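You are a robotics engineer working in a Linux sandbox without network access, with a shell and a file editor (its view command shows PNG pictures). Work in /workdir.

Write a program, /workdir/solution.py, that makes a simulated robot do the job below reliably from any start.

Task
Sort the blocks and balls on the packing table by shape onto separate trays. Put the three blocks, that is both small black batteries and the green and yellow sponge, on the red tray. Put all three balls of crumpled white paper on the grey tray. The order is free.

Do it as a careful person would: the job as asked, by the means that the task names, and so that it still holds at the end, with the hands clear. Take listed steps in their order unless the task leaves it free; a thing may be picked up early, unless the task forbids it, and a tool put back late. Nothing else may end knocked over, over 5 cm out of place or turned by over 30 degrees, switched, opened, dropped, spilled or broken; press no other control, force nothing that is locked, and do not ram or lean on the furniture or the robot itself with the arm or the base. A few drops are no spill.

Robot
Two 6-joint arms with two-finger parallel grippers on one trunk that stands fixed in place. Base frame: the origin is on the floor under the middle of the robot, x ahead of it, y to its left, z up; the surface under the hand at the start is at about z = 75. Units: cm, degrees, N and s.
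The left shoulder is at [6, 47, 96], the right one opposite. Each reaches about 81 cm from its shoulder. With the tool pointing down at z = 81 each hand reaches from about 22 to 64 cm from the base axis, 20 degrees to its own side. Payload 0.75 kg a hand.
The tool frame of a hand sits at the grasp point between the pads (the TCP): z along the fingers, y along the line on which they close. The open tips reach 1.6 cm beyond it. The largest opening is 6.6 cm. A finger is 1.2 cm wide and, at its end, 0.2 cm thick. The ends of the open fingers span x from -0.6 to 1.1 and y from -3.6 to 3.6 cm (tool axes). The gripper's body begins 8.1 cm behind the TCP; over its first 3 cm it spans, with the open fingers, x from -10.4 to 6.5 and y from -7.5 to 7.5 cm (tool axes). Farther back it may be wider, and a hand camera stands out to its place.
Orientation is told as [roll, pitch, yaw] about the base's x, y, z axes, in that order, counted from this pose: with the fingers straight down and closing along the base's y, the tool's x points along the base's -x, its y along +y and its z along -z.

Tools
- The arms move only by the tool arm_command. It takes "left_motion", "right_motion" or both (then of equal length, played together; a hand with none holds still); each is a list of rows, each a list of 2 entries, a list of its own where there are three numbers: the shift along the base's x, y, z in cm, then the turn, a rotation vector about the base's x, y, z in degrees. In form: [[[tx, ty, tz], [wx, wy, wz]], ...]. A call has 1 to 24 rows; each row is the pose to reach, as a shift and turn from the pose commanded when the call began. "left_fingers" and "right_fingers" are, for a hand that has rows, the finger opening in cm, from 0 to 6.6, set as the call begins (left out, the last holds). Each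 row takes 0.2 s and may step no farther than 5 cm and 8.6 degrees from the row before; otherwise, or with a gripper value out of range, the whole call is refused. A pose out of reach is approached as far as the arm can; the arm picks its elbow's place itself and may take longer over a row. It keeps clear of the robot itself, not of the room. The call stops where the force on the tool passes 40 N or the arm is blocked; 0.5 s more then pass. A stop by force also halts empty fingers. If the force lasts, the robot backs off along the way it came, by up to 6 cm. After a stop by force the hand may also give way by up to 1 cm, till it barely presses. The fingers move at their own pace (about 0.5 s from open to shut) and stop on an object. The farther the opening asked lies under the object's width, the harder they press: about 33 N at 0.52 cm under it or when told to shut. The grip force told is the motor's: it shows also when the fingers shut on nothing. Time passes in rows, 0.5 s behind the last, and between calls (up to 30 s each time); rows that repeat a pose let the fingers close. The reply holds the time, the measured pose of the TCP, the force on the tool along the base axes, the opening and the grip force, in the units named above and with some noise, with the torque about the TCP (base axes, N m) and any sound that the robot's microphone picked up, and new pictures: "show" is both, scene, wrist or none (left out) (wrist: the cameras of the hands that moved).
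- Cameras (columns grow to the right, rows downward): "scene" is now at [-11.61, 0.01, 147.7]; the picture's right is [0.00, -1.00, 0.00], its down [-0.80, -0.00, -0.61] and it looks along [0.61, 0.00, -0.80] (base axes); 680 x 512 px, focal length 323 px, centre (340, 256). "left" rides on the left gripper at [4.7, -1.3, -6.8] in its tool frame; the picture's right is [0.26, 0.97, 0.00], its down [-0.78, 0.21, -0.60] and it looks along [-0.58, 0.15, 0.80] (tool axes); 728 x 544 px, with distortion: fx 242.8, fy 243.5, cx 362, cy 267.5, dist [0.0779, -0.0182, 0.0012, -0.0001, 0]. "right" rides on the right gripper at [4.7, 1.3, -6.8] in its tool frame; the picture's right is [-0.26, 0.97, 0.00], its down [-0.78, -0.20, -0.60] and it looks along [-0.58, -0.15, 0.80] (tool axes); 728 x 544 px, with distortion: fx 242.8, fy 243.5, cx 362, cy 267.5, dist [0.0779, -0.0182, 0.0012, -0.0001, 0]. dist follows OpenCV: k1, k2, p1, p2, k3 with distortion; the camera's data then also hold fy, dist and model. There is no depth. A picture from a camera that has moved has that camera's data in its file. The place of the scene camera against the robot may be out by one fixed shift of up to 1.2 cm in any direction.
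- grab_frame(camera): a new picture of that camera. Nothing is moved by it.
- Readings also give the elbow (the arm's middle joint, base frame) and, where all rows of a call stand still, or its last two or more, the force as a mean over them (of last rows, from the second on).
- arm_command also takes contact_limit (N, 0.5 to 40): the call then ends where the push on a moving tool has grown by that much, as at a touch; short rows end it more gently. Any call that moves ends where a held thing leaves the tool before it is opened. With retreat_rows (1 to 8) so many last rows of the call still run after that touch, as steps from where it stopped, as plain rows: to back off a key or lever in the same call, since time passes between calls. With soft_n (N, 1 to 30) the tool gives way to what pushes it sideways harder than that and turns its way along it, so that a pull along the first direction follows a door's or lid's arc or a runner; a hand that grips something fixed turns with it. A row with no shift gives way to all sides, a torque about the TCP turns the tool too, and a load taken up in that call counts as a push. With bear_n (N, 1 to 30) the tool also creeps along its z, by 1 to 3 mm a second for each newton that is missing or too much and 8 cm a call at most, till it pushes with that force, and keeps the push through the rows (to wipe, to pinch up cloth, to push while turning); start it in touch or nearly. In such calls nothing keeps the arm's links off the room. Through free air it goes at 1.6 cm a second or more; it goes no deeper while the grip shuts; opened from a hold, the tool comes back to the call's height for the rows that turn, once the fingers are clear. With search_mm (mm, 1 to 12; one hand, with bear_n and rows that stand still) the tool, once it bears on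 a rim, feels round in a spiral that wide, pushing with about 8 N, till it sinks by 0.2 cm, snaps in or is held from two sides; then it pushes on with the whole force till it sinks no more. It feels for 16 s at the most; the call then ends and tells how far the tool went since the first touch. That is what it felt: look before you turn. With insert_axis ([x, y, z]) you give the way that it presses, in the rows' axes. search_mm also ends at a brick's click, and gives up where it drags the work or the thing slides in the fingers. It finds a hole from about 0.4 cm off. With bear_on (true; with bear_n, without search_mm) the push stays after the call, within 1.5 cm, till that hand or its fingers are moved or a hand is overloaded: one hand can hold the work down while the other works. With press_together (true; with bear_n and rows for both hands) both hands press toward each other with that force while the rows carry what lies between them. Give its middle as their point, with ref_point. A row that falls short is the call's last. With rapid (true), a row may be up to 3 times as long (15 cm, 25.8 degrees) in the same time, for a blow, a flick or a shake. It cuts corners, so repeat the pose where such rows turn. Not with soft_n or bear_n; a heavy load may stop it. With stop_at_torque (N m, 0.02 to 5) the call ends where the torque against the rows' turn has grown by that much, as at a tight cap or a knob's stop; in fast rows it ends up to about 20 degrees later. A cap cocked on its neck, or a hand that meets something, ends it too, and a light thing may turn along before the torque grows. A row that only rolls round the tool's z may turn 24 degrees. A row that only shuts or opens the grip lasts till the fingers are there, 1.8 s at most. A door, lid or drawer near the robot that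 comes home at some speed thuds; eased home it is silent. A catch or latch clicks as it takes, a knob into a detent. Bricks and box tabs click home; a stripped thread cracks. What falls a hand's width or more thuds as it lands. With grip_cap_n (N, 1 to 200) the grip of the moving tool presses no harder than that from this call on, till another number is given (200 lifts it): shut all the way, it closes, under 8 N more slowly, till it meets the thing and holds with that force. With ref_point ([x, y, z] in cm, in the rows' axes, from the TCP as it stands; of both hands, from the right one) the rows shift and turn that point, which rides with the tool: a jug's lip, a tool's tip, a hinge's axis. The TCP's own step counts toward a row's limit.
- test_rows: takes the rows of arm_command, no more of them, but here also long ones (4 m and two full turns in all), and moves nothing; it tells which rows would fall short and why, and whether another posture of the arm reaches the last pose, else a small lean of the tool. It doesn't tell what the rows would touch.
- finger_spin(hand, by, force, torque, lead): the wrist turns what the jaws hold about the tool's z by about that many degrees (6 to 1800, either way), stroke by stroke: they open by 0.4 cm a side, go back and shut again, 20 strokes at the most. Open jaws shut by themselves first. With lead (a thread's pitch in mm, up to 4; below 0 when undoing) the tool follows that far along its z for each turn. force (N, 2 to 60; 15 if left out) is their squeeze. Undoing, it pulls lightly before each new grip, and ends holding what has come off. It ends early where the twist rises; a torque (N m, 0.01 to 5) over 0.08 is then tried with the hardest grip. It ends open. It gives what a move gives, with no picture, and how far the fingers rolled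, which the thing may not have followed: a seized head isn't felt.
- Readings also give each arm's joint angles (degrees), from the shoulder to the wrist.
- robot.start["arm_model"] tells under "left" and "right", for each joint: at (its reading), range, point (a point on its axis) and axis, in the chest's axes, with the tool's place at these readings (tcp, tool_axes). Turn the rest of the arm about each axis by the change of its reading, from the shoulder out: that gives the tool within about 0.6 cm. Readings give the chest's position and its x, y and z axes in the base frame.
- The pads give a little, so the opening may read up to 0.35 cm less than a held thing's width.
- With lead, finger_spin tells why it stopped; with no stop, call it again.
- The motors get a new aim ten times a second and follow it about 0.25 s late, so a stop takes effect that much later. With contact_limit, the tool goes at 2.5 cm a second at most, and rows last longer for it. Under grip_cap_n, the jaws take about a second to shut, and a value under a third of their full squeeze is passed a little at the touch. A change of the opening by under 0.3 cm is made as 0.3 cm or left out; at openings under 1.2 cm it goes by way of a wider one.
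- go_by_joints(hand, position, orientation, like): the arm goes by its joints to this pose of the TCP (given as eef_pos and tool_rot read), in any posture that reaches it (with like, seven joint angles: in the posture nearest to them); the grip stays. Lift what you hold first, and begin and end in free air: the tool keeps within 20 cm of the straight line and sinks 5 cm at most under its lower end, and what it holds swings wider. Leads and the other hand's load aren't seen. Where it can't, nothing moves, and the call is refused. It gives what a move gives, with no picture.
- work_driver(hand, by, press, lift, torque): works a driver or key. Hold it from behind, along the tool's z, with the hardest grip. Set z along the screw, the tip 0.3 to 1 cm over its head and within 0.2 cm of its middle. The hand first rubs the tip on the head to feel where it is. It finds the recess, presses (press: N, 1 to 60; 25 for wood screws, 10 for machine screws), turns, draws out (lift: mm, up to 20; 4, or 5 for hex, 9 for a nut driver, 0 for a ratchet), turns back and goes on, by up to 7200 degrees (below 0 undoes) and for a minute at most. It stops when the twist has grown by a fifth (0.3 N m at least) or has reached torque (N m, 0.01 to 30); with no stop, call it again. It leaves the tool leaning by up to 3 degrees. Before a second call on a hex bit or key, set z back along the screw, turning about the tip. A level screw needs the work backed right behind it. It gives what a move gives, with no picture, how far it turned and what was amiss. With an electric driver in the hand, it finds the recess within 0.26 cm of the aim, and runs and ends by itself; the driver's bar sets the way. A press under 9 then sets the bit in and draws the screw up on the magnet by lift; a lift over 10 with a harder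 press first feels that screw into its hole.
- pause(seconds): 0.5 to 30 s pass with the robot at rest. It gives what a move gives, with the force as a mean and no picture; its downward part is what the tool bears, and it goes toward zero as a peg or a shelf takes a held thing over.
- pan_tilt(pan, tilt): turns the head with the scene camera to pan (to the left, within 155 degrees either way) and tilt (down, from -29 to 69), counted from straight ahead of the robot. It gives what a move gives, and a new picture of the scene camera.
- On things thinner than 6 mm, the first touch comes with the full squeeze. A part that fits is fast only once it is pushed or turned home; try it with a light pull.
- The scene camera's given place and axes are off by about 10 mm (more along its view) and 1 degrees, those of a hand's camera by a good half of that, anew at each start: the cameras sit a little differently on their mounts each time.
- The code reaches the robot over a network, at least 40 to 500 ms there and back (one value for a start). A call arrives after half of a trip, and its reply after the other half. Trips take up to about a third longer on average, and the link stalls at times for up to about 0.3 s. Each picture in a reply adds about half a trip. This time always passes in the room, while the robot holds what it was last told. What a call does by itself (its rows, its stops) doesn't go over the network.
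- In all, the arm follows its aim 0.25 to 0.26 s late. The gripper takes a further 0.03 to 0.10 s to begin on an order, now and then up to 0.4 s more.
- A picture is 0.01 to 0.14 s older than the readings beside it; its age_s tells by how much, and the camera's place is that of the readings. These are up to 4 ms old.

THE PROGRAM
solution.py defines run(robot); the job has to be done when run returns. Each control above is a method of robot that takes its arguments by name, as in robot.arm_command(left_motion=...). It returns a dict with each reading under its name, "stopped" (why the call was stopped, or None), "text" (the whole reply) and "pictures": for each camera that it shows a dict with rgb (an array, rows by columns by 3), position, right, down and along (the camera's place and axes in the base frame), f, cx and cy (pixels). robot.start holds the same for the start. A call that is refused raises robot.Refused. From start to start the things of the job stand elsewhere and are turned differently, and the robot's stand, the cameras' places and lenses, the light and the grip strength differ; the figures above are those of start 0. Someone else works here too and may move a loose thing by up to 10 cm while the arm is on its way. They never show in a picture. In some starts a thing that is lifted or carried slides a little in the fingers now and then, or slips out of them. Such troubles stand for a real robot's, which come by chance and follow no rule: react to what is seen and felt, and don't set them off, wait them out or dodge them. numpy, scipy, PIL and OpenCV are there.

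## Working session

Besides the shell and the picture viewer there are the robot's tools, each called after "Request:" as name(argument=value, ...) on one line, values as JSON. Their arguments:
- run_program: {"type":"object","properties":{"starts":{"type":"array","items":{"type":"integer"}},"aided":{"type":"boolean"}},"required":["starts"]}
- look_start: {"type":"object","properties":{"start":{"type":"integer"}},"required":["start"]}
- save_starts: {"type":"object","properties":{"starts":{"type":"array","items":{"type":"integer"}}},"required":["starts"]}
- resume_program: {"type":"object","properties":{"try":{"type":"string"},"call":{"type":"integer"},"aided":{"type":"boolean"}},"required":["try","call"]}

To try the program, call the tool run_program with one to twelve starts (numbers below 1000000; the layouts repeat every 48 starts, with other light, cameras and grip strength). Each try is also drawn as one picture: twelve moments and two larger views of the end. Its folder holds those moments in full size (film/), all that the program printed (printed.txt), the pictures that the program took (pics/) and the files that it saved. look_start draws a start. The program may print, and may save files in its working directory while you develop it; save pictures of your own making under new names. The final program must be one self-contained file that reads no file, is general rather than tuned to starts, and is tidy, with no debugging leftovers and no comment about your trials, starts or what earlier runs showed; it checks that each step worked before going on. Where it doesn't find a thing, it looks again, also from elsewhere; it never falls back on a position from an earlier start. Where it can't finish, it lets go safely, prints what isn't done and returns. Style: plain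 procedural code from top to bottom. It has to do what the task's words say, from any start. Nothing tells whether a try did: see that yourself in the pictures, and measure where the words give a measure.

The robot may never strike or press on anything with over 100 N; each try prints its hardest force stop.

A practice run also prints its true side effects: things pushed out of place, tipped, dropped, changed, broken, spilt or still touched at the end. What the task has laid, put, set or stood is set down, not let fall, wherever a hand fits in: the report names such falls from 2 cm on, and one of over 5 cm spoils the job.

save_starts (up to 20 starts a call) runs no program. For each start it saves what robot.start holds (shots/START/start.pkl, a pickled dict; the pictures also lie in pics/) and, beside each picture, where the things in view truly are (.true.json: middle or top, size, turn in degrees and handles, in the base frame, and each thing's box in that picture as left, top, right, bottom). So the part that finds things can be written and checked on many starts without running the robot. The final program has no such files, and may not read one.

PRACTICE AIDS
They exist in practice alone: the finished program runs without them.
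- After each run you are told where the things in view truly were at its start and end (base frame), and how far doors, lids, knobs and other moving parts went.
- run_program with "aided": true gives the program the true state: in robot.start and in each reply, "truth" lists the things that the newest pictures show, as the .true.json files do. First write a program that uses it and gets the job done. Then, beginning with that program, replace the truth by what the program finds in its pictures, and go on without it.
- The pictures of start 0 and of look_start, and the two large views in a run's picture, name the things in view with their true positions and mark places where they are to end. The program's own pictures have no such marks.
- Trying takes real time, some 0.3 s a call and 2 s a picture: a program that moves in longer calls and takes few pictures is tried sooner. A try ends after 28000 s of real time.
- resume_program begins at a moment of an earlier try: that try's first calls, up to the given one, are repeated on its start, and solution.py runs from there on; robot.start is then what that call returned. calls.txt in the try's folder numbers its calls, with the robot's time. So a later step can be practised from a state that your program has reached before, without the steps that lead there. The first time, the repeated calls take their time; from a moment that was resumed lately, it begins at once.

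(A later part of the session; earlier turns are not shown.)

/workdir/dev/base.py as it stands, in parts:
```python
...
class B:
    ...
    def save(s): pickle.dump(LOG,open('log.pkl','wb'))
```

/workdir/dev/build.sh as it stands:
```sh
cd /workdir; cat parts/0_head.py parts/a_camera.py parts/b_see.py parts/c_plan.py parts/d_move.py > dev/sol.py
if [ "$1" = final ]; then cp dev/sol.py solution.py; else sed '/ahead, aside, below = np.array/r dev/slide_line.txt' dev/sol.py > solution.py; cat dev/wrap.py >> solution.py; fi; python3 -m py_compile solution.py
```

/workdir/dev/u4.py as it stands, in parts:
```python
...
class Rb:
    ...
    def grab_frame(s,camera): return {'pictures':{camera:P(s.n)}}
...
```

View /workdir/dev/m0.png

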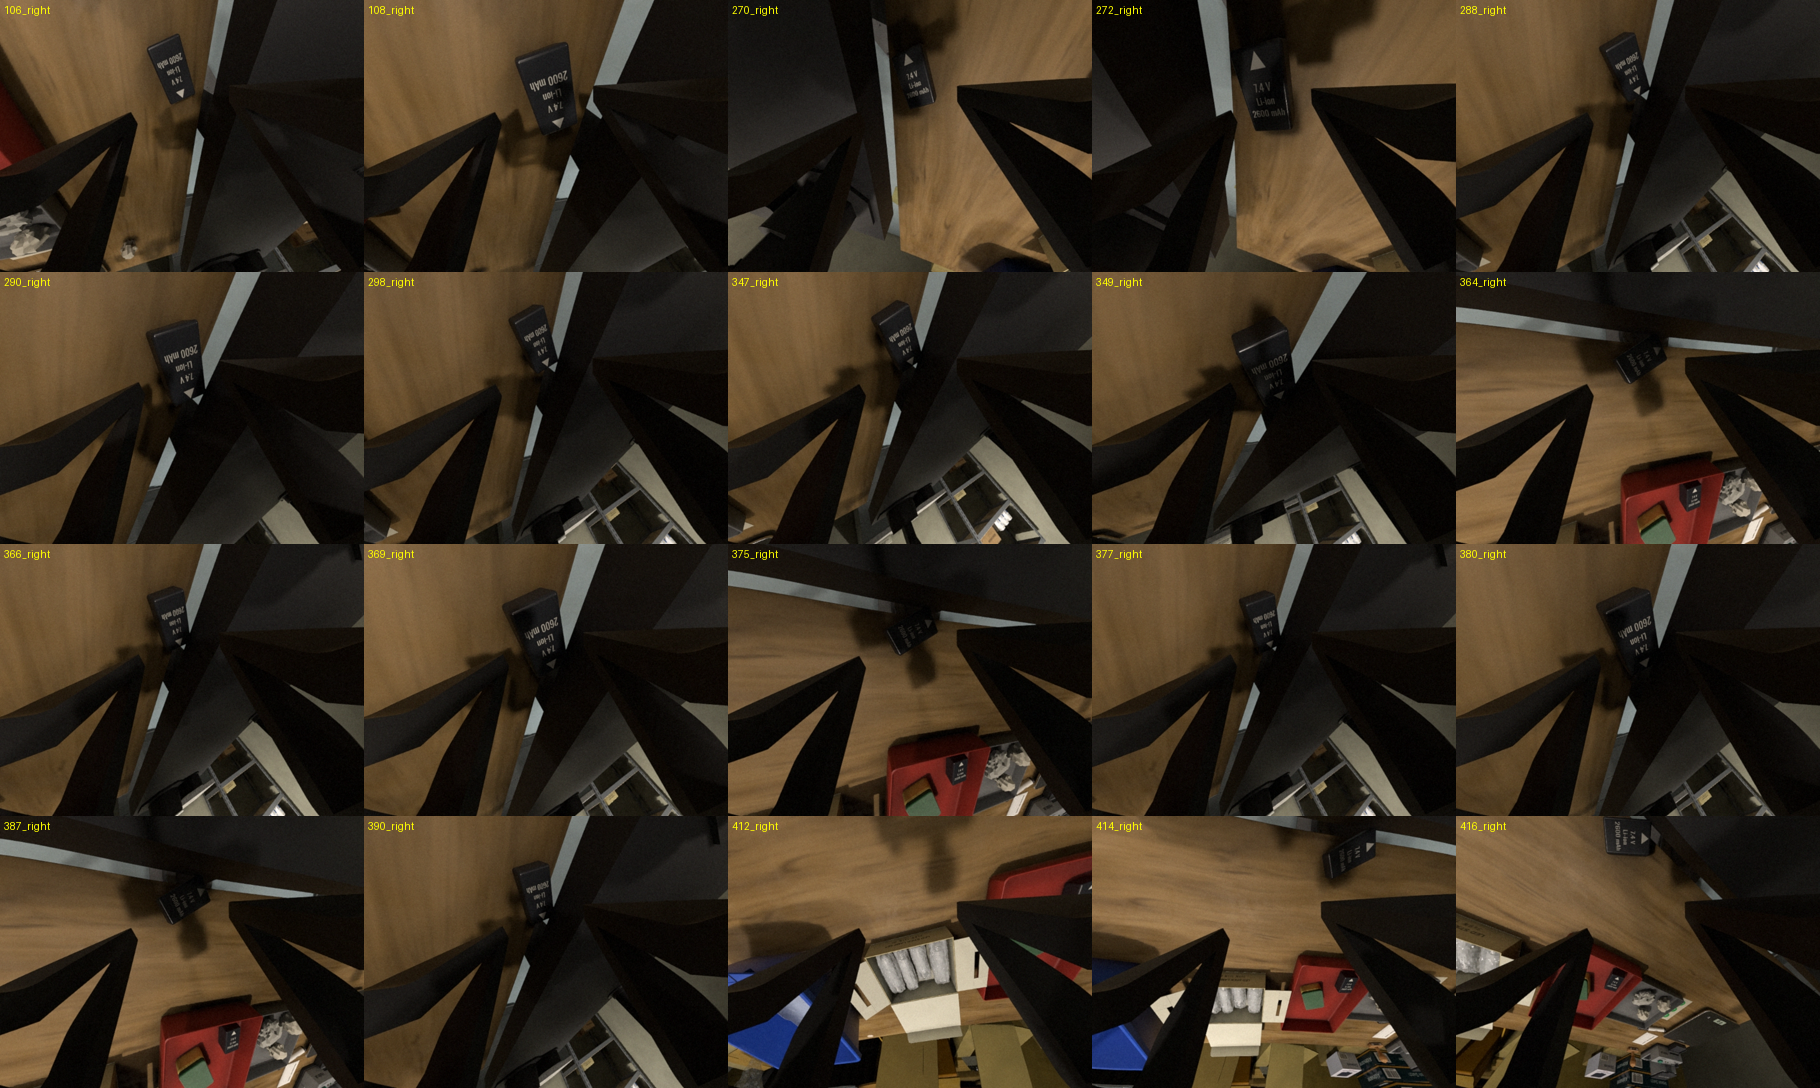

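```bash
cd /workdir && mkdir -p old11 && cp -r parts solution.py old11/ && sh dev/build.sh && cat dev/wrap.py
```

```text
# ---- development logging
import pickle as _pickle, traceback as _tb
_run=run; _LOG=[]; _TXT=[]
def _say(*a): _TXT.append(' '.join(str(x) for x in a))
def _r(v,n=1): return np.round(np.array(v,float),n).tolist()
class _Robot:
    def __init__(s,r): s._r=r; s.start=r.start; s.Refused=r.Refused; s.n=0; s.last=r.start; s._keep('start',{},r.start)
    def _keep(s,name,k,rep):
        d={a:b for a,b in rep.items() if a not in('pictures',)}
        d['pictures']={c:{**{a:b for a,b in p.items() if a!='rgb'},'png':cv2.imencode('.png',p['rgb'])[1]} for c,p in rep.get('pictures',{}).items()}
        _LOG.append((name,k,d))
    def __getattr__(s,name):
        def f(**k):
            rep=getattr(s._r,name)(**k); s.n+=1; s._keep(name,k,rep)
            if name=='arm_command':
                h='left' if 'left_motion' in k else 'right'; m=k[h+'_motion']
                _say(f'  #{len(_LOG)-1}',h[0],len(m),_r(m[-1][0]),{a:b for a,b in k.items() if 'motion' not in a} or '','->',_r(rep[h+'_eef_pos'],2),_r(turn_of({'reply':rep},h),0),'F',_r(rep[h+'_wrist_force'],0),'w',rep[h+'_width'],rep[h+'_grasp_force'],rep['stopped'] or '',[l for l in rep['text'].split('\n') if 'sound' in l.lower() or 'heard' in l.lower()] or '')
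            else: _say(f'  #{len(_LOG)-1}',name,k)
            return rep
        return f
def _th(t): return t and f"{t['kind']}{_r(t['at'],2)}y{wrap(t['yaw'],180):.0f} s{t['sure']:.1f} v{t['shown']:.2f} c{t['covered']:.0f}/{t['clash']:.0f}"
def _hook(name,fmt):
    g=globals()[name]
    def f(*a,**k):
        o=g(*a,**k); _say(name.upper(),fmt(o,a)); return o
    globals()[name]=f
_hook('plan',lambda w,a:w and f"{_th(w['thing'])} {w['hand']} via={w['via']} o{w['offset']} cost {w['cost']:.1f} grip {_r(w['grip'],0)} put {_r(w['put'][0])} {_r(w['put'][1],0)}")
_hook('sight',lambda t,a:_th(t))
_sv=lambda o,a:o and ({n:_r([*t['at'],t['yaw']]) for n,t in o['trays'].items()},len(o['fixed']),'todo',[_th(t) for t in o['todo']],'done',[_th(t) for t in o['done']])
_hook('survey',_sv); _hook('search',_sv)
_hook('fit_mount',lambda o,a:_r(o,2))
_hook('align_scene',lambda o,a:(o,_r(scene_shift(a[0]),2)))
_hook('realign_scene',lambda o,a:(_r(a[0]['shifts'][-1],2),_r(scene_shift(a[0]),2),_r(a[1]['put'][0],2)))
_hook('home_in',lambda o,a:o and (_r(o[0]['at'],2),_r(o[1],0)))
def _true(job,hand):
    t=[t for t in _LOG[-1][2].get('truth',[]) if t['name']=='sponge']
    return t and (t[0]['centre'],round(measure(np.array(t[0]['corners'])[:,:2])[1]),t[0]['top_z'])
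_hook('sink',lambda o,a:round(o,2)); _hook('carry',lambda o,a:o)
_hook('take',lambda o,a:o and (_r(o[0],2),_r(o[1],0))); _hook('set_down',lambda o,a:o)
def run(robot):
    try: _run(_Robot(robot))
    except Exception: _say(_tb.format_exc()); print(_tb.format_exc()[-600:])
    _pickle.dump(_LOG,open('log.pkl','wb')); open('trace.txt','w').write('\n'.join(_TXT)+'\n')
```

Request:
run_program(starts=[1063], aided=false)

```text
start 1063: the program ran to its end; ended at 413 s after 281 calls; force stops 0; side effects: none; picture: runs/074_start1063/film.png
truly, at the start (base frame, cm): printer battery middle [24.1, -20.6, 76.5], turned 24.0 degrees; red tray top [60.0, -15.0, 75.3], turned -90.0 degrees; printer battery middle [36.6, 2.1, 76.5], turned 165.0 degrees; sponge middle [32.2, -33.1, 76.6]; crumpled wrapper middle [33.4, 15.6, 77.0], turned 148.0 degrees; grey tray top [58.0, 6.5, 75.4], turned -90.0 degrees; paper ball middle [25.8, -6.4, 77.2], turned 4.0 degrees; paper ball middle [36.2, 30.7, 77.2], turned -74.0 degrees; green pass sticker middle [50.0, 20.1, 75.1], turned -90.0 degrees; grey tray middle [58.0, 6.5, 76.5], turned -90.0 degrees; green pass sticker middle [55.0, 20.5, 75.1], turned -80.0 degrees; sticker sheet middle [55.0, 20.5, 75.0], turned -86.0 degrees; parcel scale tare button middle [48.7, 34.1, 76.9], slid to -0.0 (shut 0.0, open 0.2); green pass sticker middle [60.0, 20.8, 75.1], turned -70.0 degrees; red tray middle [60.0, -15.0, 77.5], turned -90.0 degrees; mailer box left flap middle [60.7, -30.4, 80.8], turned to 180.1 degrees (shut 0.0, open 180.0)
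truly, at the end (base frame, cm): printer battery middle [53.7, -18.6, 76.9], turned -81.0 degrees; red tray top [60.0, -15.0, 75.3], turned -90.0 degrees; printer battery middle [64.4, -17.4, 76.9], turned 115.0 degrees; sponge middle [50.8, -11.1, 77.0]; crumpled wrapper middle [52.9, 3.6, 77.4], turned 139.0 degrees; grey tray top [57.6, 6.6, 75.3], turned -90.0 degrees; paper ball middle [51.7, 11.9, 77.6], turned -75.0 degrees; paper ball middle [58.7, 9.5, 77.6], turned -98.0 degrees; mailer box right flap middle [61.7, -57.4, 82.6], turned to 152.0 degrees (shut 0.0, open 180.0); parcel scale tare button middle [48.7, 34.1, 76.9], slid to -0.0 (shut 0.0, open 0.2); short wrapped lamp middle [59.3, -42.3, 77.4], turned -88.0 degrees; long wrapped lamp middle [61.1, -46.5, 77.4], turned -88.0 degrees; long wrapped lamp middle [61.8, -51.1, 77.4], turned -88.0 degrees; mailer box middle [61.0, -44.2, 78.0], turned -88.0 degrees; parcel scale middle [59.5, 41.5, 75.9], turned -90.0 degrees; long wrapped lamp middle [60.6, -37.3, 77.4], turned -89.0 degrees
truly, parts that move: parcel scale tare button slides from 0 (shut) to 2 (open) mm: -0 at the start, -0 to -0 on the way, -0 at the end; mailer box left flap turns from 0 (shut) to 180 (open) degrees: 180.1 at the start, 180.1 to 180.1 on the way, 180.1 at the end; mailer box right flap turns from 0 (shut) to 180 (open) degrees: 152 at the start, 152 to 152 on the way, 152 at the end; mailer box lid turns from 0 (shut) to 180 (open) degrees: 180.4 at the start, 180.4 to 180.4 on the way, 180.4 at the end
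Done: the blocks are on the red tray, the balls on the grey tray.
```

```bash
cd /workdir && grep -n "PLAN\|TAKE\|SET_DOWN\|HOME_IN" runs/074_start1063/trace.txt | cut -c1-200; awk '/PLAN battery\[2/{p=1} p{print} /SET_DOWN|TAKE None/{p=0}' runs/074_start1063/trace.txt | cut -c1-190 | head -80
```

```text
24:PLAN long ball[32.47, 16.88]y-28 s4.0 v0.99 c33/6 left via=None o0 cost 1.6 grip [-28.0, 16.0, 0.0] put [52.4, 4.7] [-33.0, 20.0, 0.0]
35:HOME_IN ([33.29, 17.75], [-21.0, 16.0, 0.0])
47:TAKE ([33.3, 17.78, 77.27], [-21.0, 16.0, -0.0])
63:SET_DOWN True
69:PLAN ball[25.25, -4.85]y-6 s4.0 v0.99 c17/6 left via=None o0 cost 0.7 grip [339.0, 2.0, 0.0] put [51.8, 13.0] [-93.0, 8.0, 0.0]
78:HOME_IN ([25.58, -5.25], [-14.0, 2.0, 0.0])
91:TAKE ([25.81, -5.23, 76.97], [-14.0, 2.0, 0.0])
108:SET_DOWN True
114:PLAN battery[36.46, 3.28]y75 s4.0 v0.98 c28/4 right via=None o0 cost 0.6 grip [75.0, 10.0, 0.0] put [50.5, -8.6] [15.0, 10.0, 0.0]
124:HOME_IN None
125:TAKE None
131:PLAN ball[35.98, 31.98]y47 s4.0 v0.99 c14/9 left via=None o0 cost 1.9 grip [362.0, 6.0, 0.0] put [59.7, 11.5] [-32.0, 24.0, 0.0]
140:HOME_IN ([35.48, 31.63], [-2.0, 6.0, 0.0])
152:TAKE ([35.96, 31.71, 77.14], [-2.0, 6.0, -0.0])
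168:SET_DOWN True
174:PLAN sponge[31.85, -32.3]y-37 s4.0 v1.00 c68/7 right via=None o2.4 cost 0.9 grip [-37.0, -2.0, 0.0] put [51.0, -10.0] [30.0, 2.0, 0.0]
182:HOME_IN ([32.42, -32.4], [-31.0, 0.0, 0.0])
264:TAKE ([30.59, -31.4, 78.22], [-28.0, 0.0, 0.0])
288:SET_DOWN True
294:PLAN battery[23.83, -19.61]y-66 s4.0 v0.85 c30/3 right via=None o0 cost 1.0 grip [114.0, 0.0, 10.0] put [53.3, -18.4] [15.0, 0.0, 0.0]
302:HOME_IN ([24.17, -20.32], [122.0, 0.0, 10.0])
313:TAKE ([24.23, -20.36, 77.34], [122.0, -0.0, 10.0])
329:SET_DOWN True
335:PLAN battery[41.04, 9.5]y69 s4.0 v0.85 c27/2 right via=None o0 cost 3.8 grip [69.0, 30.0, 0.0] put [63.8, -17.1] [30.0, 26.0, 0.0]
344:HOME_IN ([40.33, 8.58], [79.0, 30.0, 0.0])
359:TAKE ([40.43, 8.55, 77.18], [79.0, 30.0, -0.0])
375:SET_DOWN True
PLAN battery[23.83, -19.61]y-66 s4.0 v0.85 c30/3 right via=None o0 cost 1.0 grip [114.0, 0.0, 10.0] put [53.3, -18.4] [15.0, 0.0, 0.0]
  #217 r 17 [-7.5, 33.4, -11.8] {'right_fingers': 6.6} -> [25.29, -19.25, 92.39] [113.0, 1.0, 10.0] F [-7.0, -11.0, -3.0] w 6.59 0.0  
  #218 r 3 [0.4, 0.5, -3.8] {'right_fingers': 6.6} -> [25.86, -18.58, 88.84] [115.0, 0.0, 10.0] F [3.0, 2.0, 5.0] w 6.59 0.1  
  #219 grab_frame {'camera': 'right'}
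SIGHT battery[24.82, -20.1]y-60 s4.0 v0.99 c25/5
  #220 r 5 [-0.3, -1.1, -7.3] {'right_fingers': 6.6} -> [25.47, -19.35, 81.39] [120.0, 0.0, 10.0] F [1.0, 2.0, 5.0] w 6.59 0.1  
  #221 grab_frame {'camera': 'right'}
SIGHT battery[24.32, -20.23]y-58 s4.0 v0.98 c23/6
HOME_IN ([24.17, -20.32], [122.0, 0.0, 10.0])
REALIGN_SCENE ([0.07, 1.2], [-0.23, 1.86], [53.31, -18.45])
  #222 r 1 [-0.8, -0.6, -0.3]  -> [24.75, -20.08, 80.62] [122.0, -0.0, 11.0] F [6.0, 5.0, 1.0] w 6.59 0.0  
  #223 r 3 [-0.2, 0.0, -1.0]  -> [24.61, -19.92, 80.07] [122.0, 0.0, 9.0] F [3.0, 2.0, 4.0] w 6.59 0.2  
  #224 r 3 [-0.1, -0.2, -1.0]  -> [24.45, -20.23, 79.15] [122.0, -0.0, 10.0] F [1.0, -0.0, 5.0] w 6.59 0.1  
  #225 r 3 [-0.1, 0.0, -1.0]  -> [24.38, -20.08, 78.18] [122.0, 0.0, 10.0] F [2.0, 3.0, 6.0] w 6.59 0.1  
  #226 r 2 [-0.1, -0.2, -0.7]  -> [24.32, -20.25, 77.48] [122.0, 0.0, 10.0] F [3.0, 2.0, 6.0] w 6.59 0.0  
SINK -0.02
  #227 r 6 [0.0, 0.0, 0.0] {'grip_cap_n': 20, 'right_fingers': 0.0} -> [24.23, -20.36, 77.34] [122.0, -0.0, 10.0] F [3.0, 2.0, 5.0] w 4.27 16.9  
  #228 r 6 [0.0, 0.0, 8.7]  -> [23.84, -20.91, 84.71] [122.0, -1.0, 12.0] F [-1.0, -2.0, -11.0] w 4.27 17.0  
  #229 r 1 [0.0, 0.0, 1.3]  -> [23.85, -20.91, 85.93] [122.0, -1.0, 12.0] F [-1.0, -1.0, -10.0] w 4.27 16.3  
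TAKE ([24.23, -20.36, 77.34], [122.0, -0.0, 10.0])
  #230 r 16 [15.4, 2.5, 0.1]  -> [39.28, -17.91, 86.77] [15.0, -0.0, -2.0] F [-13.0, -11.0, -2.0] w 4.27 17.6  
  #231 r 8 [14.0, -0.5, -1.5]  -> [53.25, -18.58, 84.97] [14.0, -1.0, -0.0] F [-22.0, -12.0, -2.0] w 4.27 17.2  
CARRY True
  #232 r 3 [0.1, 0.1, -1.0]  -> [53.55, -18.22, 84.31] [15.0, 0.0, 0.0] F [5.0, 4.0, 4.0] w 4.27 16.6  
  #233 r 3 [-0.2, -0.2, -1.0]  -> [53.4, -18.49, 83.33] [15.0, 0.0, 0.0] F [-4.0, -2.0, 2.0] w 4.27 16.5  
  #234 r 3 [-0.1, 0.0, -1.0]  -> [53.4, -18.5, 82.45] [15.0, 0.0, 0.0] F [6.0, 2.0, 5.0] w 4.27 16.6  
  #235 r 3 [-0.1, 0.0, -1.0]  -> [53.33, -18.53, 81.4] [15.0, 0.0, 0.0] F [5.0, 3.0, 4.0] w 4.27 17.3  
  #236 r 3 [-0.0, 0.1, -1.0]  -> [53.26, -18.55, 80.35] [15.0, -0.0, -0.0] F [6.0, 4.0, 4.0] w 4.27 16.6  
  #237 r 3 [0.0, 0.1, -1.0]  -> [53.21, -18.51, 79.42] [15.0, -0.0, 0.0] F [-0.0, -1.0, 4.0] w 4.27 16.7  
  #238 r 3 [0.1, 0.1, -1.0]  -> [53.12, -18.53, 78.31] [15.0, -0.0, -0.0] F [-12.0, -9.0, 4.0] w 4.24 16.5  
  #239 r 1 [0.2, 0.1, -0.4]  -> [53.32, -18.37, 78.06] [15.0, 0.0, -0.0] F [-15.0, -10.0, 5.0] w 4.13 15.5  
SINK 0.11
  #240 r 3 [0.0, 0.0, 0.0] {'right_fingers': 5.5} -> [53.3, -18.37, 77.95] [15.0, 0.0, -0.0] F [-9.0, -6.0, 4.0] w 5.54 0.2  
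  #241 r 9 [0.0, 0.0, 8.0]  -> [53.05, -18.51, 83.47] [15.0, -2.0, -1.0] F [-2.0, -1.0, -7.0] w 5.54 0.0  
  #242 r 3 [0.0, 0.0, 2.5]  -> [53.12, -18.48, 85.97] [15.0, -2.0, -1.0] F [-3.0, -0.0, -7.0] w 5.54 0.1  
SET_DOWN True
```

```bash
cd /workdir && sed -n 99,135p runs/073_start1063/calls.txt | tr '\n' ';'; cat runs/073_start1063/pics/108_right.json; cat parts/a_camera.py
```

```text
99 174.7 s grab_frame;100 182.4 s arm_command;101 183.4 s arm_command;102 183.6 s grab_frame;103 185.7 s arm_command;104 185.9 s grab_frame;105 187.4 s arm_command;106 188.3 s arm_command;107 189.3 s arm_command;108 190.6 s arm_command;109 191.8 s arm_command;110 193.1 s arm_command;111 194.3 s arm_command;112 195.5 s arm_command;113 196.4 s arm_command;114 199.0 s arm_command;115 200.9 s arm_command;116 201.9 s arm_command;117 204.6 s arm_command;118 206.4 s arm_command;119 207.7 s arm_command;120 208.9 s arm_command;121 210.1 s arm_command;122 211.4 s arm_command;123 212.6 s arm_command;124 213.8 s arm_command;125 215.1 s arm_command;126 216.3 s arm_command;127 217.6 s arm_command;128 219.0 s arm_command;129 221.3 s arm_command;130 222.5 s arm_command;131 223.3 s arm_command;132 225.0 s arm_command;133 227.6 s arm_command;134 227.8 s grab_frame;135 233.0 s arm_command;{"position": [27.9, -23.93, 88.36], "right": [-0.953, -0.2525, 0.1679], "down": [-0.1195, 0.8215, 0.5576], "along": [-0.2786, 0.5113, -0.8131], "f": 242.8, "cx": 362.0, "cy": 267.5, "fy": 243.5, "dist": [0.0779, -0.0182, 0.0012, -0.0001, 0], "model": "radial", "age_s": 0.046}# ---------------------------------------------------------------- cameras

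def camera_of(picture, mount=np.zeros(6)):
    """A picture with its lens and pose. mount corrects the pose: a shift in cm
    and a turn in degrees, both along the camera's own axes."""
    axes = np.array([picture["right"], picture["down"], picture["along"]], float)
    fx, fy = picture["f"], picture.get("fy", picture["f"])
    return {"rgb": picture["rgb"],
            "lens": np.array([[fx, 0, picture["cx"]], [0, fy, picture["cy"]], [0, 0, 1.0]]),
            "dist": np.array(picture.get("dist", np.zeros(5)), float),
            "at": np.array(picture["position"], float) + mount[:3] @ axes,
            "axes": Rotation.from_rotvec(mount[3:], degrees=True).as_matrix() @ axes}


def project(cam, points):
    """Pixels of points (..., 3); far outside the picture for those out of view."""
    local = (np.asarray(points, float) - cam["at"]) @ cam["axes"].T
    depth = np.maximum(local[..., 2], 1e-3)
    x, y = local[..., 0] / depth, local[..., 1] / depth
    r2 = x * x + y * y
    k1, k2, p1, p2 = cam["dist"][:4]
    gain = 1 + k1 * r2 + k2 * r2 * r2
    bent = np.stack([x * gain + 2 * p1 * x * y + p2 * (r2 + 2 * x * x),
                     y * gain + 2 * p2 * x * y + p1 * (r2 + 2 * y * y)], -1)
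    pixels = bent * np.diag(cam["lens"])[:2] + cam["lens"][:2, 2]
    return np.where((r2 < 3.4)[..., None], pixels, -1000.0)


def sample(image, pixels):
    return ndimage.map_coordinates(image, [pixels[..., 1], pixels[..., 0]], order=1, mode="nearest")


def find_edges(image, pixels, normals, reach):
    """The steepest rise of the image along each normal."""
    steps = np.arange(-reach - 1, reach + 1.01, 0.25)
    profile = sample(image, pixels[:, None] + normals[:, None] * steps[:, None])
    rise = profile[:, 8:] - profile[:, :-8]
    return pixels + normals * steps[4:-4][rise.argmax(1)][:, None]


def finger_outline(cam, tcp, axes, opening=OPEN):
    """Pixels and outward normals along the outline of the fingers' ends."""
    pixels, normals = [], []
    for side in (1, -1):
        for start, end, count in FINGER_EDGES:
            line = np.linspace(start, end, count + 2)[1:-1] + [0, opening / 2, 0]
            seen = project(cam, tcp + (line * [1, side, 1]) @ axes.T)
            along = np.gradient(seen, axis=-2)
            along /= np.linalg.norm(along, axis=-1, keepdims=True) + 1e-9
            pixels.append(seen)
            normals.append(along[..., ::-1] * [-side, side])
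    return np.concatenate(pixels, -2), np.concatenate(normals, -2)


def fit_mount(pictures, tcp, axes):
    """How a hand's camera really sits on the hand, given the hand's pose in the first of some pictures.
    In their mean only the dark fingers stay sharp."""
    brightness = np.log(cv2.GaussianBlur(np.mean([picture["rgb"] for picture in pictures], (0, 3)), (0, 0), 1.0) + 30)

    def outline(mount):
        return finger_outline(camera_of(pictures[0], mount), tcp, axes)

    def contrast(pixels, normals, reach):
        step = sample(brightness, pixels + reach * normals) - sample(brightness, pixels - reach * normals)
        return np.clip(step, -1, 0.5).sum(-1)

    def refined(mount):
        for reach in (7, 5, 3):
            pixels, normals = outline(mount)
            edges = find_edges(brightness, pixels, normals, reach)
            mount = least_squares(lambda m: np.r_[((outline(m)[0] - edges) * normals).sum(1), m],
                                  mount, loss="cauchy", f_scale=0.8).x
        return mount

    cam, mounts = camera_of(pictures[0]), []
    for depth in np.arange(-3, 3.1, 0.5):
        shifts = at_height(grid(-2, 2, -2, 2, 0.12).reshape(-1, 2), depth)
        scores = contrast(*finger_outline({**cam, "at": cam["at"] + shifts[:, None] @ cam["axes"]}, tcp, axes), 4)
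        mounts.append((scores.max(), np.r_[shifts[scores.argmax()], 0, 0, 0]))
    mounts = [refined(mount) for _, mount in sorted(mounts, key=lambda pair: -pair[0])[:4]]
    return max(mounts, key=lambda mount: contrast(*outline(mount), 2))


def finger_mask(cam, tcp, axes, opening):
    """The pixels that the fingers, and the hand behind them, may cover."""
    height, width = cam["rgb"].shape[:2]
    mask = np.zeros((height, width), np.uint8)
    outlines = sorted(np.split(finger_outline(cam, tcp, axes, opening)[0], 2), key=lambda line: line[:, 0].mean())
    for outline, side in zip(outlines, (0, width)):
        foot = outline[-1] + 4 * (outline[-1] - outline[-8])
        polygon = np.vstack([outline, foot, (side, height + 200), (side, outline[0, 1] - 25)])
        cv2.fillPoly(mask, [polygon.round().astype(np.int32)], 1)
    return morph(mask, cv2.MORPH_DILATE, disc(3))
```

```bash
cd /workdir && sed -n 81,99p runs/073_start1063/calls.txt | tr '\n' ';'; echo; sed -n 232,270p runs/073_start1063/calls.txt | tr '\n' ';'; echo;  sed -n 305,345p runs/073_start1063/calls.txt | tr '\n' ';'; ls runs/073_start1063/film; cat > solution.py <<'E'
import numpy as np
from PIL import Image
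def run(robot):
    print(robot.start["text"][:700])
    p = robot.grab_frame(camera="right")
    Image.fromarray(p["pictures"]["right"]["rgb"]).save("r.png")
    robot.pause(seconds=0.5)
E
```

```text
81 140.8 s grab_frame;82 149.5 s arm_command;83 150.7 s arm_command;84 151.6 s arm_command;85 151.7 s grab_frame;86 154.3 s arm_command;87 154.5 s grab_frame;88 156.4 s arm_command;89 157.6 s arm_command;90 158.9 s arm_command;91 160.1 s arm_command;92 161.2 s arm_command;93 163.6 s arm_command;94 166.6 s arm_command;95 168.2 s arm_command;96 169.3 s arm_command;97 170.3 s arm_command;98 174.6 s arm_command;99 174.7 s grab_frame;
232 358.7 s grab_frame;233 363.4 s arm_command;234 364.6 s arm_command;235 365.5 s arm_command;236 365.6 s grab_frame;237 368.1 s arm_command;238 368.2 s grab_frame;239 369.5 s arm_command;240 370.9 s arm_command;241 372.1 s arm_command;242 373.4 s arm_command;243 374.4 s arm_command;244 376.6 s arm_command;245 379.7 s arm_command;246 381.4 s arm_command;247 382.4 s arm_command;248 384.9 s arm_command;249 385.0 s grab_frame;250 391.1 s arm_command;251 392.3 s arm_command;252 393.2 s arm_command;253 393.3 s grab_frame;254 395.4 s arm_command;255 395.5 s grab_frame;256 397.1 s arm_command;257 397.9 s arm_command;258 402.6 s arm_command;259 402.7 s grab_frame;260 411.2 s arm_command;261 412.5 s arm_command;262 413.3 s arm_command;263 413.4 s grab_frame;264 419.4 s arm_command;265 420.4 s arm_command;266 421.2 s arm_command;267 421.4 s grab_frame;268 423.5 s arm_command;269 424.3 s arm_command;270 424.4 s grab_frame;
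305 475.1 s grab_frame;306 482.4 s arm_command;307 483.6 s arm_command;308 484.4 s arm_command;309 484.6 s grab_frame;310 486.6 s arm_command;311 486.8 s grab_frame;312 488.1 s arm_command;313 489.4 s arm_command;314 490.6 s arm_command;315 491.9 s arm_command;316 492.7 s arm_command;317 493.8 s arm_command;318 494.6 s arm_command;319 495.4 s arm_command;320 497.1 s arm_command;321 501.9 s arm_command;322 502.1 s grab_frame;323 506.6 s arm_command;324 507.9 s arm_command;325 508.0 s grab_frame;326 512.2 s arm_command;327 512.4 s grab_frame;328 514.5 s arm_command;329 515.3 s arm_command;330 515.4 s grab_frame;331 517.1 s arm_command;332 521.7 s arm_command;333 521.8 s grab_frame;334 525.5 s arm_command;335 526.8 s arm_command;336 527.0 s grab_frame;337 531.3 s arm_command;338 531.4 s grab_frame;339 533.5 s arm_command;340 534.4 s arm_command;341 534.5 s grab_frame;342 536.3 s arm_command;343 537.1 s arm_command;344 541.6 s arm_command;345 541.7 s grab_frame;00_0s.png
01_27s.png
02_63s.png
03_95s.png
04_134s.png
05_186s.png
06_253s.png
07_346s.png
08_447s.png
09_502s.png
10_542s.png
11_602s.png
```

Request:
resume_program(try="073_start1063", call=92, aided=true)

```text
start 1063: the program ran to its end; ended at 163 s after 2 calls; force stops 0; side effects: none; picture: runs/075_start1063/film.png
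truly, at the start (base frame, cm): printer battery middle [24.1, -20.6, 76.5], turned 24.0 degrees; red tray top [60.0, -15.0, 75.3], turned -90.0 degrees; printer battery middle [36.6, 2.1, 76.5], turned 165.0 degrees; sponge middle [32.2, -33.1, 76.6]; crumpled wrapper middle [33.4, 15.6, 77.0], turned 148.0 degrees; grey tray top [58.0, 6.5, 75.4], turned -90.0 degrees; paper ball middle [25.8, -6.4, 77.2], turned 4.0 degrees; paper ball middle [36.2, 30.7, 77.2], turned -74.0 degrees; green pass sticker middle [50.0, 20.1, 75.1], turned -90.0 degrees; grey tray middle [58.0, 6.5, 76.5], turned -90.0 degrees; green pass sticker middle [55.0, 20.5, 75.1], turned -80.0 degrees; sticker sheet middle [55.0, 20.5, 75.0], turned -86.0 degrees; parcel scale tare button middle [48.7, 34.1, 76.9], slid to -0.0 (shut 0.0, open 0.2); green pass sticker middle [60.0, 20.8, 75.1], turned -70.0 degrees; red tray middle [60.0, -15.0, 77.5], turned -90.0 degrees; mailer box left flap middle [60.7, -30.4, 80.8], turned to 180.1 degrees (shut 0.0, open 180.0)
truly, at the end (base frame, cm): printer battery middle [24.1, -20.6, 76.5], turned 24.0 degrees; red tray top [60.0, -15.0, 75.3], turned -90.0 degrees; printer battery middle [36.6, 2.1, 76.5], turned 165.0 degrees; sponge middle [32.2, -33.1, 76.6]; crumpled wrapper middle [53.2, 3.4, 77.4], turned 141.0 degrees; grey tray top [58.0, 6.5, 75.4], turned -90.0 degrees; paper ball middle [52.1, 11.7, 77.7], turned -1.0 degrees; paper ball middle [36.2, 30.7, 77.2], turned -74.0 degrees; red tray middle [60.0, -15.0, 77.5], turned -90.0 degrees; parcel scale tare button middle [48.7, 34.1, 76.9], slid to -0.0 (shut 0.0, open 0.2); mailer box left flap middle [60.7, -30.4, 80.8], turned to 180.1 degrees (shut 0.0, open 180.0);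 long wrapped lamp middle [60.6, -37.3, 77.4], turned -89.0 degrees; parcel scale middle [59.5, 41.5, 75.9], turned -90.0 degrees; short wrapped lamp middle [59.3, -42.3, 77.4], turned -88.0 degrees; mailer box middle [61.0, -44.2, 78.0], turned -88.0 degrees; grey tray middle [58.0, 6.5, 76.5], turned -90.0 degrees
truly, parts that move: parcel scale tare button slides from 0 (shut) to 2 (open) mm: -0 at the start, -0 to -0 on the way, -0 at the end; mailer box left flap turns from 0 (shut) to 180 (open) degrees: 180.1 at the start, 180.1 to 180.1 on the way, 180.1 at the end; mailer box right flap turns from 0 (shut) to 180 (open) degrees: 152 at the start, 152 to 152 on the way, 152 at the end
clock: 161.2
left_eef_pos: [32.66, 51.73, 103.53]
left_tool_rot: [-0.4, -0.8, -0.2]
left_wrist_force: [4.4, 0.0, -0.9]
left_wrist_torque: [0.07, -0.07, 0.03]
left_width: 6.56
left_grasp_force: 0.1
left_joint angles: [-10.5, -16.9, 0.0, 112.5, 0.6, 83.7, -10.8]
left_elbow: [3.0, 46.51, 126.41]
right_eef_pos: [24.23, -20.35, 77.52]
right_tool_rot: [9.9, 0.2, 121.7]
right_wrist_force: [3.2, 2.9, 5.3]
right_wrist_torque: [-0.3, 0.2, 0.08]
right_width: 6.59
right_grasp_force: 0.0
right_joint angles: [53.5, 23.5, 0.0, 119.5, 4.7, 46.4, -71.8]
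right_elbow: [16.39, -33.02, 121.1]
right joints allow a turn about the tool's z of: [240.0, -100.0]
chest position: [0.0, -0.01, 96.01]
chest axes: [[1.0, 0
```

Request:
resume_program(try="073_start1063", call=93, aided=true)

```text
start 1063: the program ran to its end; ended at 165 s after 2 calls; force stops 0; side effects: battery is still touched; picture: runs/076_start1063/film.png
truly, at the start (base frame, cm): printer battery middle [24.1, -20.6, 76.5], turned 24.0 degrees; red tray top [60.0, -15.0, 75.3], turned -90.0 degrees; printer battery middle [36.6, 2.1, 76.5], turned 165.0 degrees; sponge middle [32.2, -33.1, 76.6]; crumpled wrapper middle [33.4, 15.6, 77.0], turned 148.0 degrees; grey tray top [58.0, 6.5, 75.4], turned -90.0 degrees; paper ball middle [25.8, -6.4, 77.2], turned 4.0 degrees; paper ball middle [36.2, 30.7, 77.2], turned -74.0 degrees; green pass sticker middle [50.0, 20.1, 75.1], turned -90.0 degrees; grey tray middle [58.0, 6.5, 76.5], turned -90.0 degrees; green pass sticker middle [55.0, 20.5, 75.1], turned -80.0 degrees; sticker sheet middle [55.0, 20.5, 75.0], turned -86.0 degrees; parcel scale tare button middle [48.7, 34.1, 76.9], slid to -0.0 (shut 0.0, open 0.2); green pass sticker middle [60.0, 20.8, 75.1], turned -70.0 degrees; red tray middle [60.0, -15.0, 77.5], turned -90.0 degrees; mailer box left flap middle [60.7, -30.4, 80.8], turned to 180.1 degrees (shut 0.0, open 180.0)
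truly, at the end (base frame, cm): printer battery middle [23.9, -20.7, 76.5], turned 24.0 degrees; red tray top [60.0, -15.0, 75.3], turned -90.0 degrees; printer battery middle [36.6, 2.1, 76.5], turned 165.0 degrees; sponge middle [32.2, -33.1, 76.6]; crumpled wrapper middle [53.2, 3.4, 77.4], turned 141.0 degrees; grey tray top [58.0, 6.5, 75.4], turned -90.0 degrees; paper ball middle [52.1, 11.7, 77.7], turned -1.0 degrees; paper ball middle [36.2, 30.7, 77.2], turned -74.0 degrees; red tray middle [60.0, -15.0, 77.5], turned -90.0 degrees; mailer box left flap middle [60.7, -30.4, 80.8], turned to 180.1 degrees (shut 0.0, open 180.0); long wrapped lamp middle [60.6, -37.3, 77.4], turned -89.0 degrees; parcel scale middle [59.5, 41.5, 75.9], turned -90.0 degrees; short wrapped lamp middle [59.3, -42.3, 77.4], turned -88.0 degrees; mailer box middle [61.0, -44.2, 78.0], turned -88.0 degrees; grey tray middle [58.0, 6.5, 76.5], turned -90.0 degrees; long wrapped lamp middle [61.1, -46.5, 77.4], turned -88.0 degrees
truly, parts that move: parcel scale tare button slides from 0 (shut) to 2 (open) mm: -0 at the start, -0 to -0 on the way, -0 at the end; mailer box left flap turns from 0 (shut) to 180 (open) degrees: 180.1 at the start, 180.1 to 180.1 on the way, 180.1 at the end
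clock: 163.6
left_eef_pos: [32.65, 51.73, 103.55]
left_tool_rot: [-0.4, -0.9, -0.2]
left_wrist_force: [4.1, 0.1, -0.8]
left_mean force: [5.13, 0.61, -1.01]
left_wrist_torque: [0.09, -0.08, 0.04]
left_width: 6.56
left_grasp_force: 0.1
left_joint angles: [-10.5, -16.9, 0.0, 112.5, 0.6, 83.7, -10.8]
left_elbow: [3.0, 46.41, 126.41]
right_eef_pos: [24.11, -20.39, 77.42]
right_tool_rot: [9.9, 0.0, 121.6]
right_wrist_force: [-2.0, -3.5, 5.3]
right_mean force: [-1.15, -2.1, 4.95]
right_wrist_torque: [0.36, -0.27, -0.09]
right_width: 4.24
right_grasp_force: 16.0
right_joint angles: [53.5, 23.5, 0.0, 119.8, 5.0, 46.0, -72.0]
right_elbow: [16.41, -33.02, 121.1]
right joints allow a turn about the tool
```

Request:
resume_program(try="073_start1063", call=94, aided=true)

```text
start 1063: the program ran to its end; ended at 167 s after 2 calls; force stops 0; side effects: battery is still touched; picture: runs/077_start1063/film.png
truly, at the start (base frame, cm): printer battery middle [24.1, -20.6, 76.5], turned 24.0 degrees; red tray top [60.0, -15.0, 75.3], turned -90.0 degrees; printer battery middle [36.6, 2.1, 76.5], turned 165.0 degrees; sponge middle [32.2, -33.1, 76.6]; crumpled wrapper middle [33.4, 15.6, 77.0], turned 148.0 degrees; grey tray top [58.0, 6.5, 75.4], turned -90.0 degrees; paper ball middle [25.8, -6.4, 77.2], turned 4.0 degrees; paper ball middle [36.2, 30.7, 77.2], turned -74.0 degrees; green pass sticker middle [50.0, 20.1, 75.1], turned -90.0 degrees; grey tray middle [58.0, 6.5, 76.5], turned -90.0 degrees; green pass sticker middle [55.0, 20.5, 75.1], turned -80.0 degrees; sticker sheet middle [55.0, 20.5, 75.0], turned -86.0 degrees; parcel scale tare button middle [48.7, 34.1, 76.9], slid to -0.0 (shut 0.0, open 0.2); green pass sticker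 middle [60.0, 20.8, 75.1], turned -70.0 degrees; red tray middle [60.0, -15.0, 77.5], turned -90.0 degrees; mailer box left flap middle [60.7, -30.4, 80.8], turned to 180.1 degrees (shut 0.0, open 180.0)
truly, at the end (base frame, cm): printer battery middle [23.4, -21.2, 83.8], turned 25.0 degrees; red tray top [60.0, -15.0, 75.3], turned -90.0 degrees; printer battery middle [36.6, 2.1, 76.5], turned 165.0 degrees; sponge middle [32.2, -33.1, 76.6]; crumpled wrapper middle [53.2, 3.4, 77.4], turned 141.0 degrees; grey tray top [58.0, 6.5, 75.4], turned -90.0 degrees; paper ball middle [52.1, 11.7, 77.7], turned -1.0 degrees; paper ball middle [36.2, 30.7, 77.2], turned -74.0 degrees; red tray middle [60.0, -15.0, 77.5], turned -90.0 degrees; mailer box left flap middle [60.7, -30.4, 80.8], turned to 180.1 degrees (shut 0.0, open 180.0); parcel scale middle [59.5, 41.5, 75.9], turned -90.0 degrees; long wrapped lamp middle [60.6, -37.3, 77.4], turned -89.0 degrees; short wrapped lamp middle [59.3, -42.3, 77.4], turned -88.0 degrees; mailer box middle [61.0, -44.2, 78.0], turned -88.0 degrees
truly, parts that move: parcel scale tare button slides from 0 (shut) to 2 (open) mm: -0 at the start, -0 to -0 on the way, -0 at the end; mailer box left flap turns from 0 (shut) to 180 (open) degrees: 180.1 at the start, 180.1 to 180.1 on the way, 180.1 at the end
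clock: 165.4
left_eef_pos: [32.65, 51.73, 103.56]
left_tool_rot: [-0.4, -0.9, -0.2]
left_wrist_force: [4.0, 0.1, -0.7]
left_wrist_torque: [0.06, -0.04, 0.03]
left_width: 6.56
left_grasp_force: 0.1
left_joint angles: [-10.5, -16.9, 0.0, 112.5, 0.6, 83.7, -10.8]
left_elbow: [3.0, 46.41, 126.41]
right_eef_pos: [23.65, -20.93, 84.62]
right_tool_rot: [12.1, 0.8, 121.8]
right_wrist_force: [-1.1, -1.1, -10.5]
right_wrist_torque: [0.35, -0.15, -0.05]
right_width: 4.24
right_grasp_force: 16.4
right_joint angles: [53.5, 13.4, 0.0, 117.5, 4.2, 60.7, -70.7]
right_elbow: [13.59, -36.72, 123.8]
right joints allow a turn about the tool's z of: [240.0, -100.0]
chest position: [0.0, -0.01, 96.01]
chest axes:
```

Request:
resume_program(try="073_start1063", call=94, aided=false)

```text
start 1063: the program ran to its end; ended at 167 s after 2 calls; force stops 0; side effects: battery is still touched; picture: runs/078_start1063/film.png
truly, at the start (base frame, cm): printer battery middle [24.1, -20.6, 76.5], turned 24.0 degrees; red tray top [60.0, -15.0, 75.3], turned -90.0 degrees; printer battery middle [36.6, 2.1, 76.5], turned 165.0 degrees; sponge middle [32.2, -33.1, 76.6]; crumpled wrapper middle [33.4, 15.6, 77.0], turned 148.0 degrees; grey tray top [58.0, 6.5, 75.4], turned -90.0 degrees; paper ball middle [25.8, -6.4, 77.2], turned 4.0 degrees; paper ball middle [36.2, 30.7, 77.2], turned -74.0 degrees; green pass sticker middle [50.0, 20.1, 75.1], turned -90.0 degrees; grey tray middle [58.0, 6.5, 76.5], turned -90.0 degrees; green pass sticker middle [55.0, 20.5, 75.1], turned -80.0 degrees; sticker sheet middle [55.0, 20.5, 75.0], turned -86.0 degrees; parcel scale tare button middle [48.7, 34.1, 76.9], slid to -0.0 (shut 0.0, open 0.2); green pass sticker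 middle [60.0, 20.8, 75.1], turned -70.0 degrees; red tray middle [60.0, -15.0, 77.5], turned -90.0 degrees; mailer box left flap middle [60.7, -30.4, 80.8], turned to 180.1 degrees (shut 0.0, open 180.0)
truly, at the end (base frame, cm): printer battery middle [23.4, -21.2, 83.8], turned 25.0 degrees; red tray top [60.0, -15.0, 75.3], turned -90.0 degrees; printer battery middle [36.6, 2.1, 76.5], turned 165.0 degrees; sponge middle [32.2, -33.1, 76.6]; crumpled wrapper middle [53.2, 3.4, 77.4], turned 141.0 degrees; grey tray top [58.0, 6.5, 75.4], turned -90.0 degrees; paper ball middle [52.1, 11.7, 77.7], turned -1.0 degrees; paper ball middle [36.2, 30.7, 77.2], turned -74.0 degrees; red tray middle [60.0, -15.0, 77.5], turned -90.0 degrees; mailer box left flap middle [60.7, -30.4, 80.8], turned to 180.1 degrees (shut 0.0, open 180.0); parcel scale middle [59.5, 41.5, 75.9], turned -90.0 degrees; long wrapped lamp middle [60.6, -37.3, 77.4], turned -89.0 degrees; short wrapped lamp middle [59.3, -42.3, 77.4], turned -88.0 degrees; mailer box middle [61.0, -44.2, 78.0], turned -88.0 degrees
truly, parts that move: parcel scale tare button slides from 0 (shut) to 2 (open) mm: -0 at the start, -0 to -0 on the way, -0 at the end; mailer box left flap turns from 0 (shut) to 180 (open) degrees: 180.1 at the start, 180.1 to 180.1 on the way, 180.1 at the end
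clock: 165.4
left_eef_pos: [32.65, 51.73, 103.56]
left_tool_rot: [-0.4, -0.9, -0.2]
left_wrist_force: [4.0, 0.1, -0.7]
left_wrist_torque: [0.06, -0.04, 0.03]
left_width: 6.56
left_grasp_force: 0.1
left_joint angles: [-10.5, -16.9, 0.0, 112.5, 0.6, 83.7, -10.8]
left_elbow: [3.0, 46.41, 126.41]
right_eef_pos: [23.65, -20.93, 84.62]
right_tool_rot: [12.1, 0.8, 121.8]
right_wrist_force: [-1.1, -1.1, -10.5]
right_wrist_torque: [0.35, -0.15, -0.05]
right_width: 4.24
right_grasp_force: 16.4
right_joint angles: [53.5, 13.4, 0.0, 117.5, 4.2, 60.7, -70.7]
right_elbow: [13.59, -36.72, 123.8]
right joints allow a turn about the tool's z of: [240.0, -100.0]
chest position: [0.0, -0.01, 96.01]
chest axes:
```

Request:
resume_program(try="073_start1063", call=259, aided=false)

```text
start 1063: the program ran to its end; ended at 405 s after 2 calls; force stops 0; side effects: battery was dropped, not set down; picture: runs/079_start1063/film.png
truly, at the start (base frame, cm): printer battery middle [24.1, -20.6, 76.5], turned 24.0 degrees; red tray top [60.0, -15.0, 75.3], turned -90.0 degrees; printer battery middle [36.6, 2.1, 76.5], turned 165.0 degrees; sponge middle [32.2, -33.1, 76.6]; crumpled wrapper middle [33.4, 15.6, 77.0], turned 148.0 degrees; grey tray top [58.0, 6.5, 75.4], turned -90.0 degrees; paper ball middle [25.8, -6.4, 77.2], turned 4.0 degrees; paper ball middle [36.2, 30.7, 77.2], turned -74.0 degrees; green pass sticker middle [50.0, 20.1, 75.1], turned -90.0 degrees; grey tray middle [58.0, 6.5, 76.5], turned -90.0 degrees; green pass sticker middle [55.0, 20.5, 75.1], turned -80.0 degrees; sticker sheet middle [55.0, 20.5, 75.0], turned -86.0 degrees; parcel scale tare button middle [48.7, 34.1, 76.9], slid to -0.0 (shut 0.0, open 0.2); green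 pass sticker middle [60.0, 20.8, 75.1], turned -70.0 degrees; red tray middle [60.0, -15.0, 77.5], turned -90.0 degrees; mailer box left flap middle [60.7, -30.4, 80.8], turned to 180.1 degrees (shut 0.0, open 180.0)
truly, at the end (base frame, cm): printer battery middle [19.7, -24.0, 76.5], turned 4.0 degrees; red tray top [60.0, -15.0, 75.3], turned -90.0 degrees; printer battery middle [50.6, -9.0, 76.9], turned 98.0 degrees; sponge middle [58.1, -15.5, 77.0]; crumpled wrapper middle [53.2, 3.4, 77.4], turned 141.0 degrees; grey tray top [58.0, 6.5, 75.4], turned -90.0 degrees; paper ball middle [52.1, 11.7, 77.7], turned -1.0 degrees; paper ball middle [61.2, 9.2, 77.7], turned -107.0 degrees; mailer box right flap middle [61.7, -57.4, 82.6], turned to 152.0 degrees (shut 0.0, open 180.0); short wrapped lamp middle [59.3, -42.3, 77.4], turned -88.0 degrees; long wrapped lamp middle [61.1, -46.5, 77.4], turned -88.0 degrees; long wrapped lamp middle [61.8, -51.1, 77.4], turned -88.0 degrees; mailer box middle [61.0, -44.2, 78.0], turned -88.0 degrees; parcel scale middle [59.5, 41.5, 75.9], turned -90.0 degrees; long wrapped lamp middle [60.6, -37.3, 77.4], turned -89.0 degrees; mailer box left flap middle [60.7, -30.4, 80.8], turned to 180.1 degrees (shut 0.0, open 180.0)
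truly, parts that move: parcel scale tare button slides from 0 (shut) to 2 (open) mm: -0 at the start, -0 to -0 on the way, -0 at the end; mailer box left flap turns from 0 (shut) to 180 (open) degrees: 180.1 at the start, 180.1 to 180.1 on the way, 180.1 at the end; mailer box right flap turns from 0 (shut) to 180 (open) degrees: 152 at the start, 152 to 152 on the way, 152 at the end; mailer box lid turns from 0 (shut) to 180 (open) degrees: 180.4 at the start, 180.4 to 180.4 on the way, 180.4 at the end
taken
```

```bash
cd /workdir && cp old11/solution.py solution.py && grep -l . runs/*/trace.txt | wc -l; grep -h "^  #" runs/*/trace.txt | sed -E 's/.* w [0-9.]+ [0-9.-]+ //' | sed -E 's/[0-9.]+/N/g' | sort | uniq -c | sort -rn | head -12 | cut -c1-200
```

```text
146
  33890  
   6898   #N grab_frame {'camera': 'right'}
   1315   #N grab_frame {'camera': 'left'}
   1151   #N grab_frame {'camera': 'scene'}
    140   #N pan_tilt {'pan': N, 'tilt': N}
     16 stopped in row N (right hand): the held thing left the tool; the commanded pose is now the measured one 
      9 stopped in row N (right hand): the force on the tool changed by as much as was asked; the commanded pose now lies on the row's line, as far along as the tool got 
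      9 stopped in row N (left hand): the force on the tool changed by as much as was asked; the commanded pose now lies on the row's line, as far along as the tool got 
      8 stopped in row N (right hand): the force on the tool passed its limit at N N (the readings are from after the stop); the commanded pose is now the measured one 
      4  ['heard: thud']
      4   #N pause {'seconds': N}
      2 stopped in row N (left hand): the held thing left the tool; the commanded pose is now the measured one 
```

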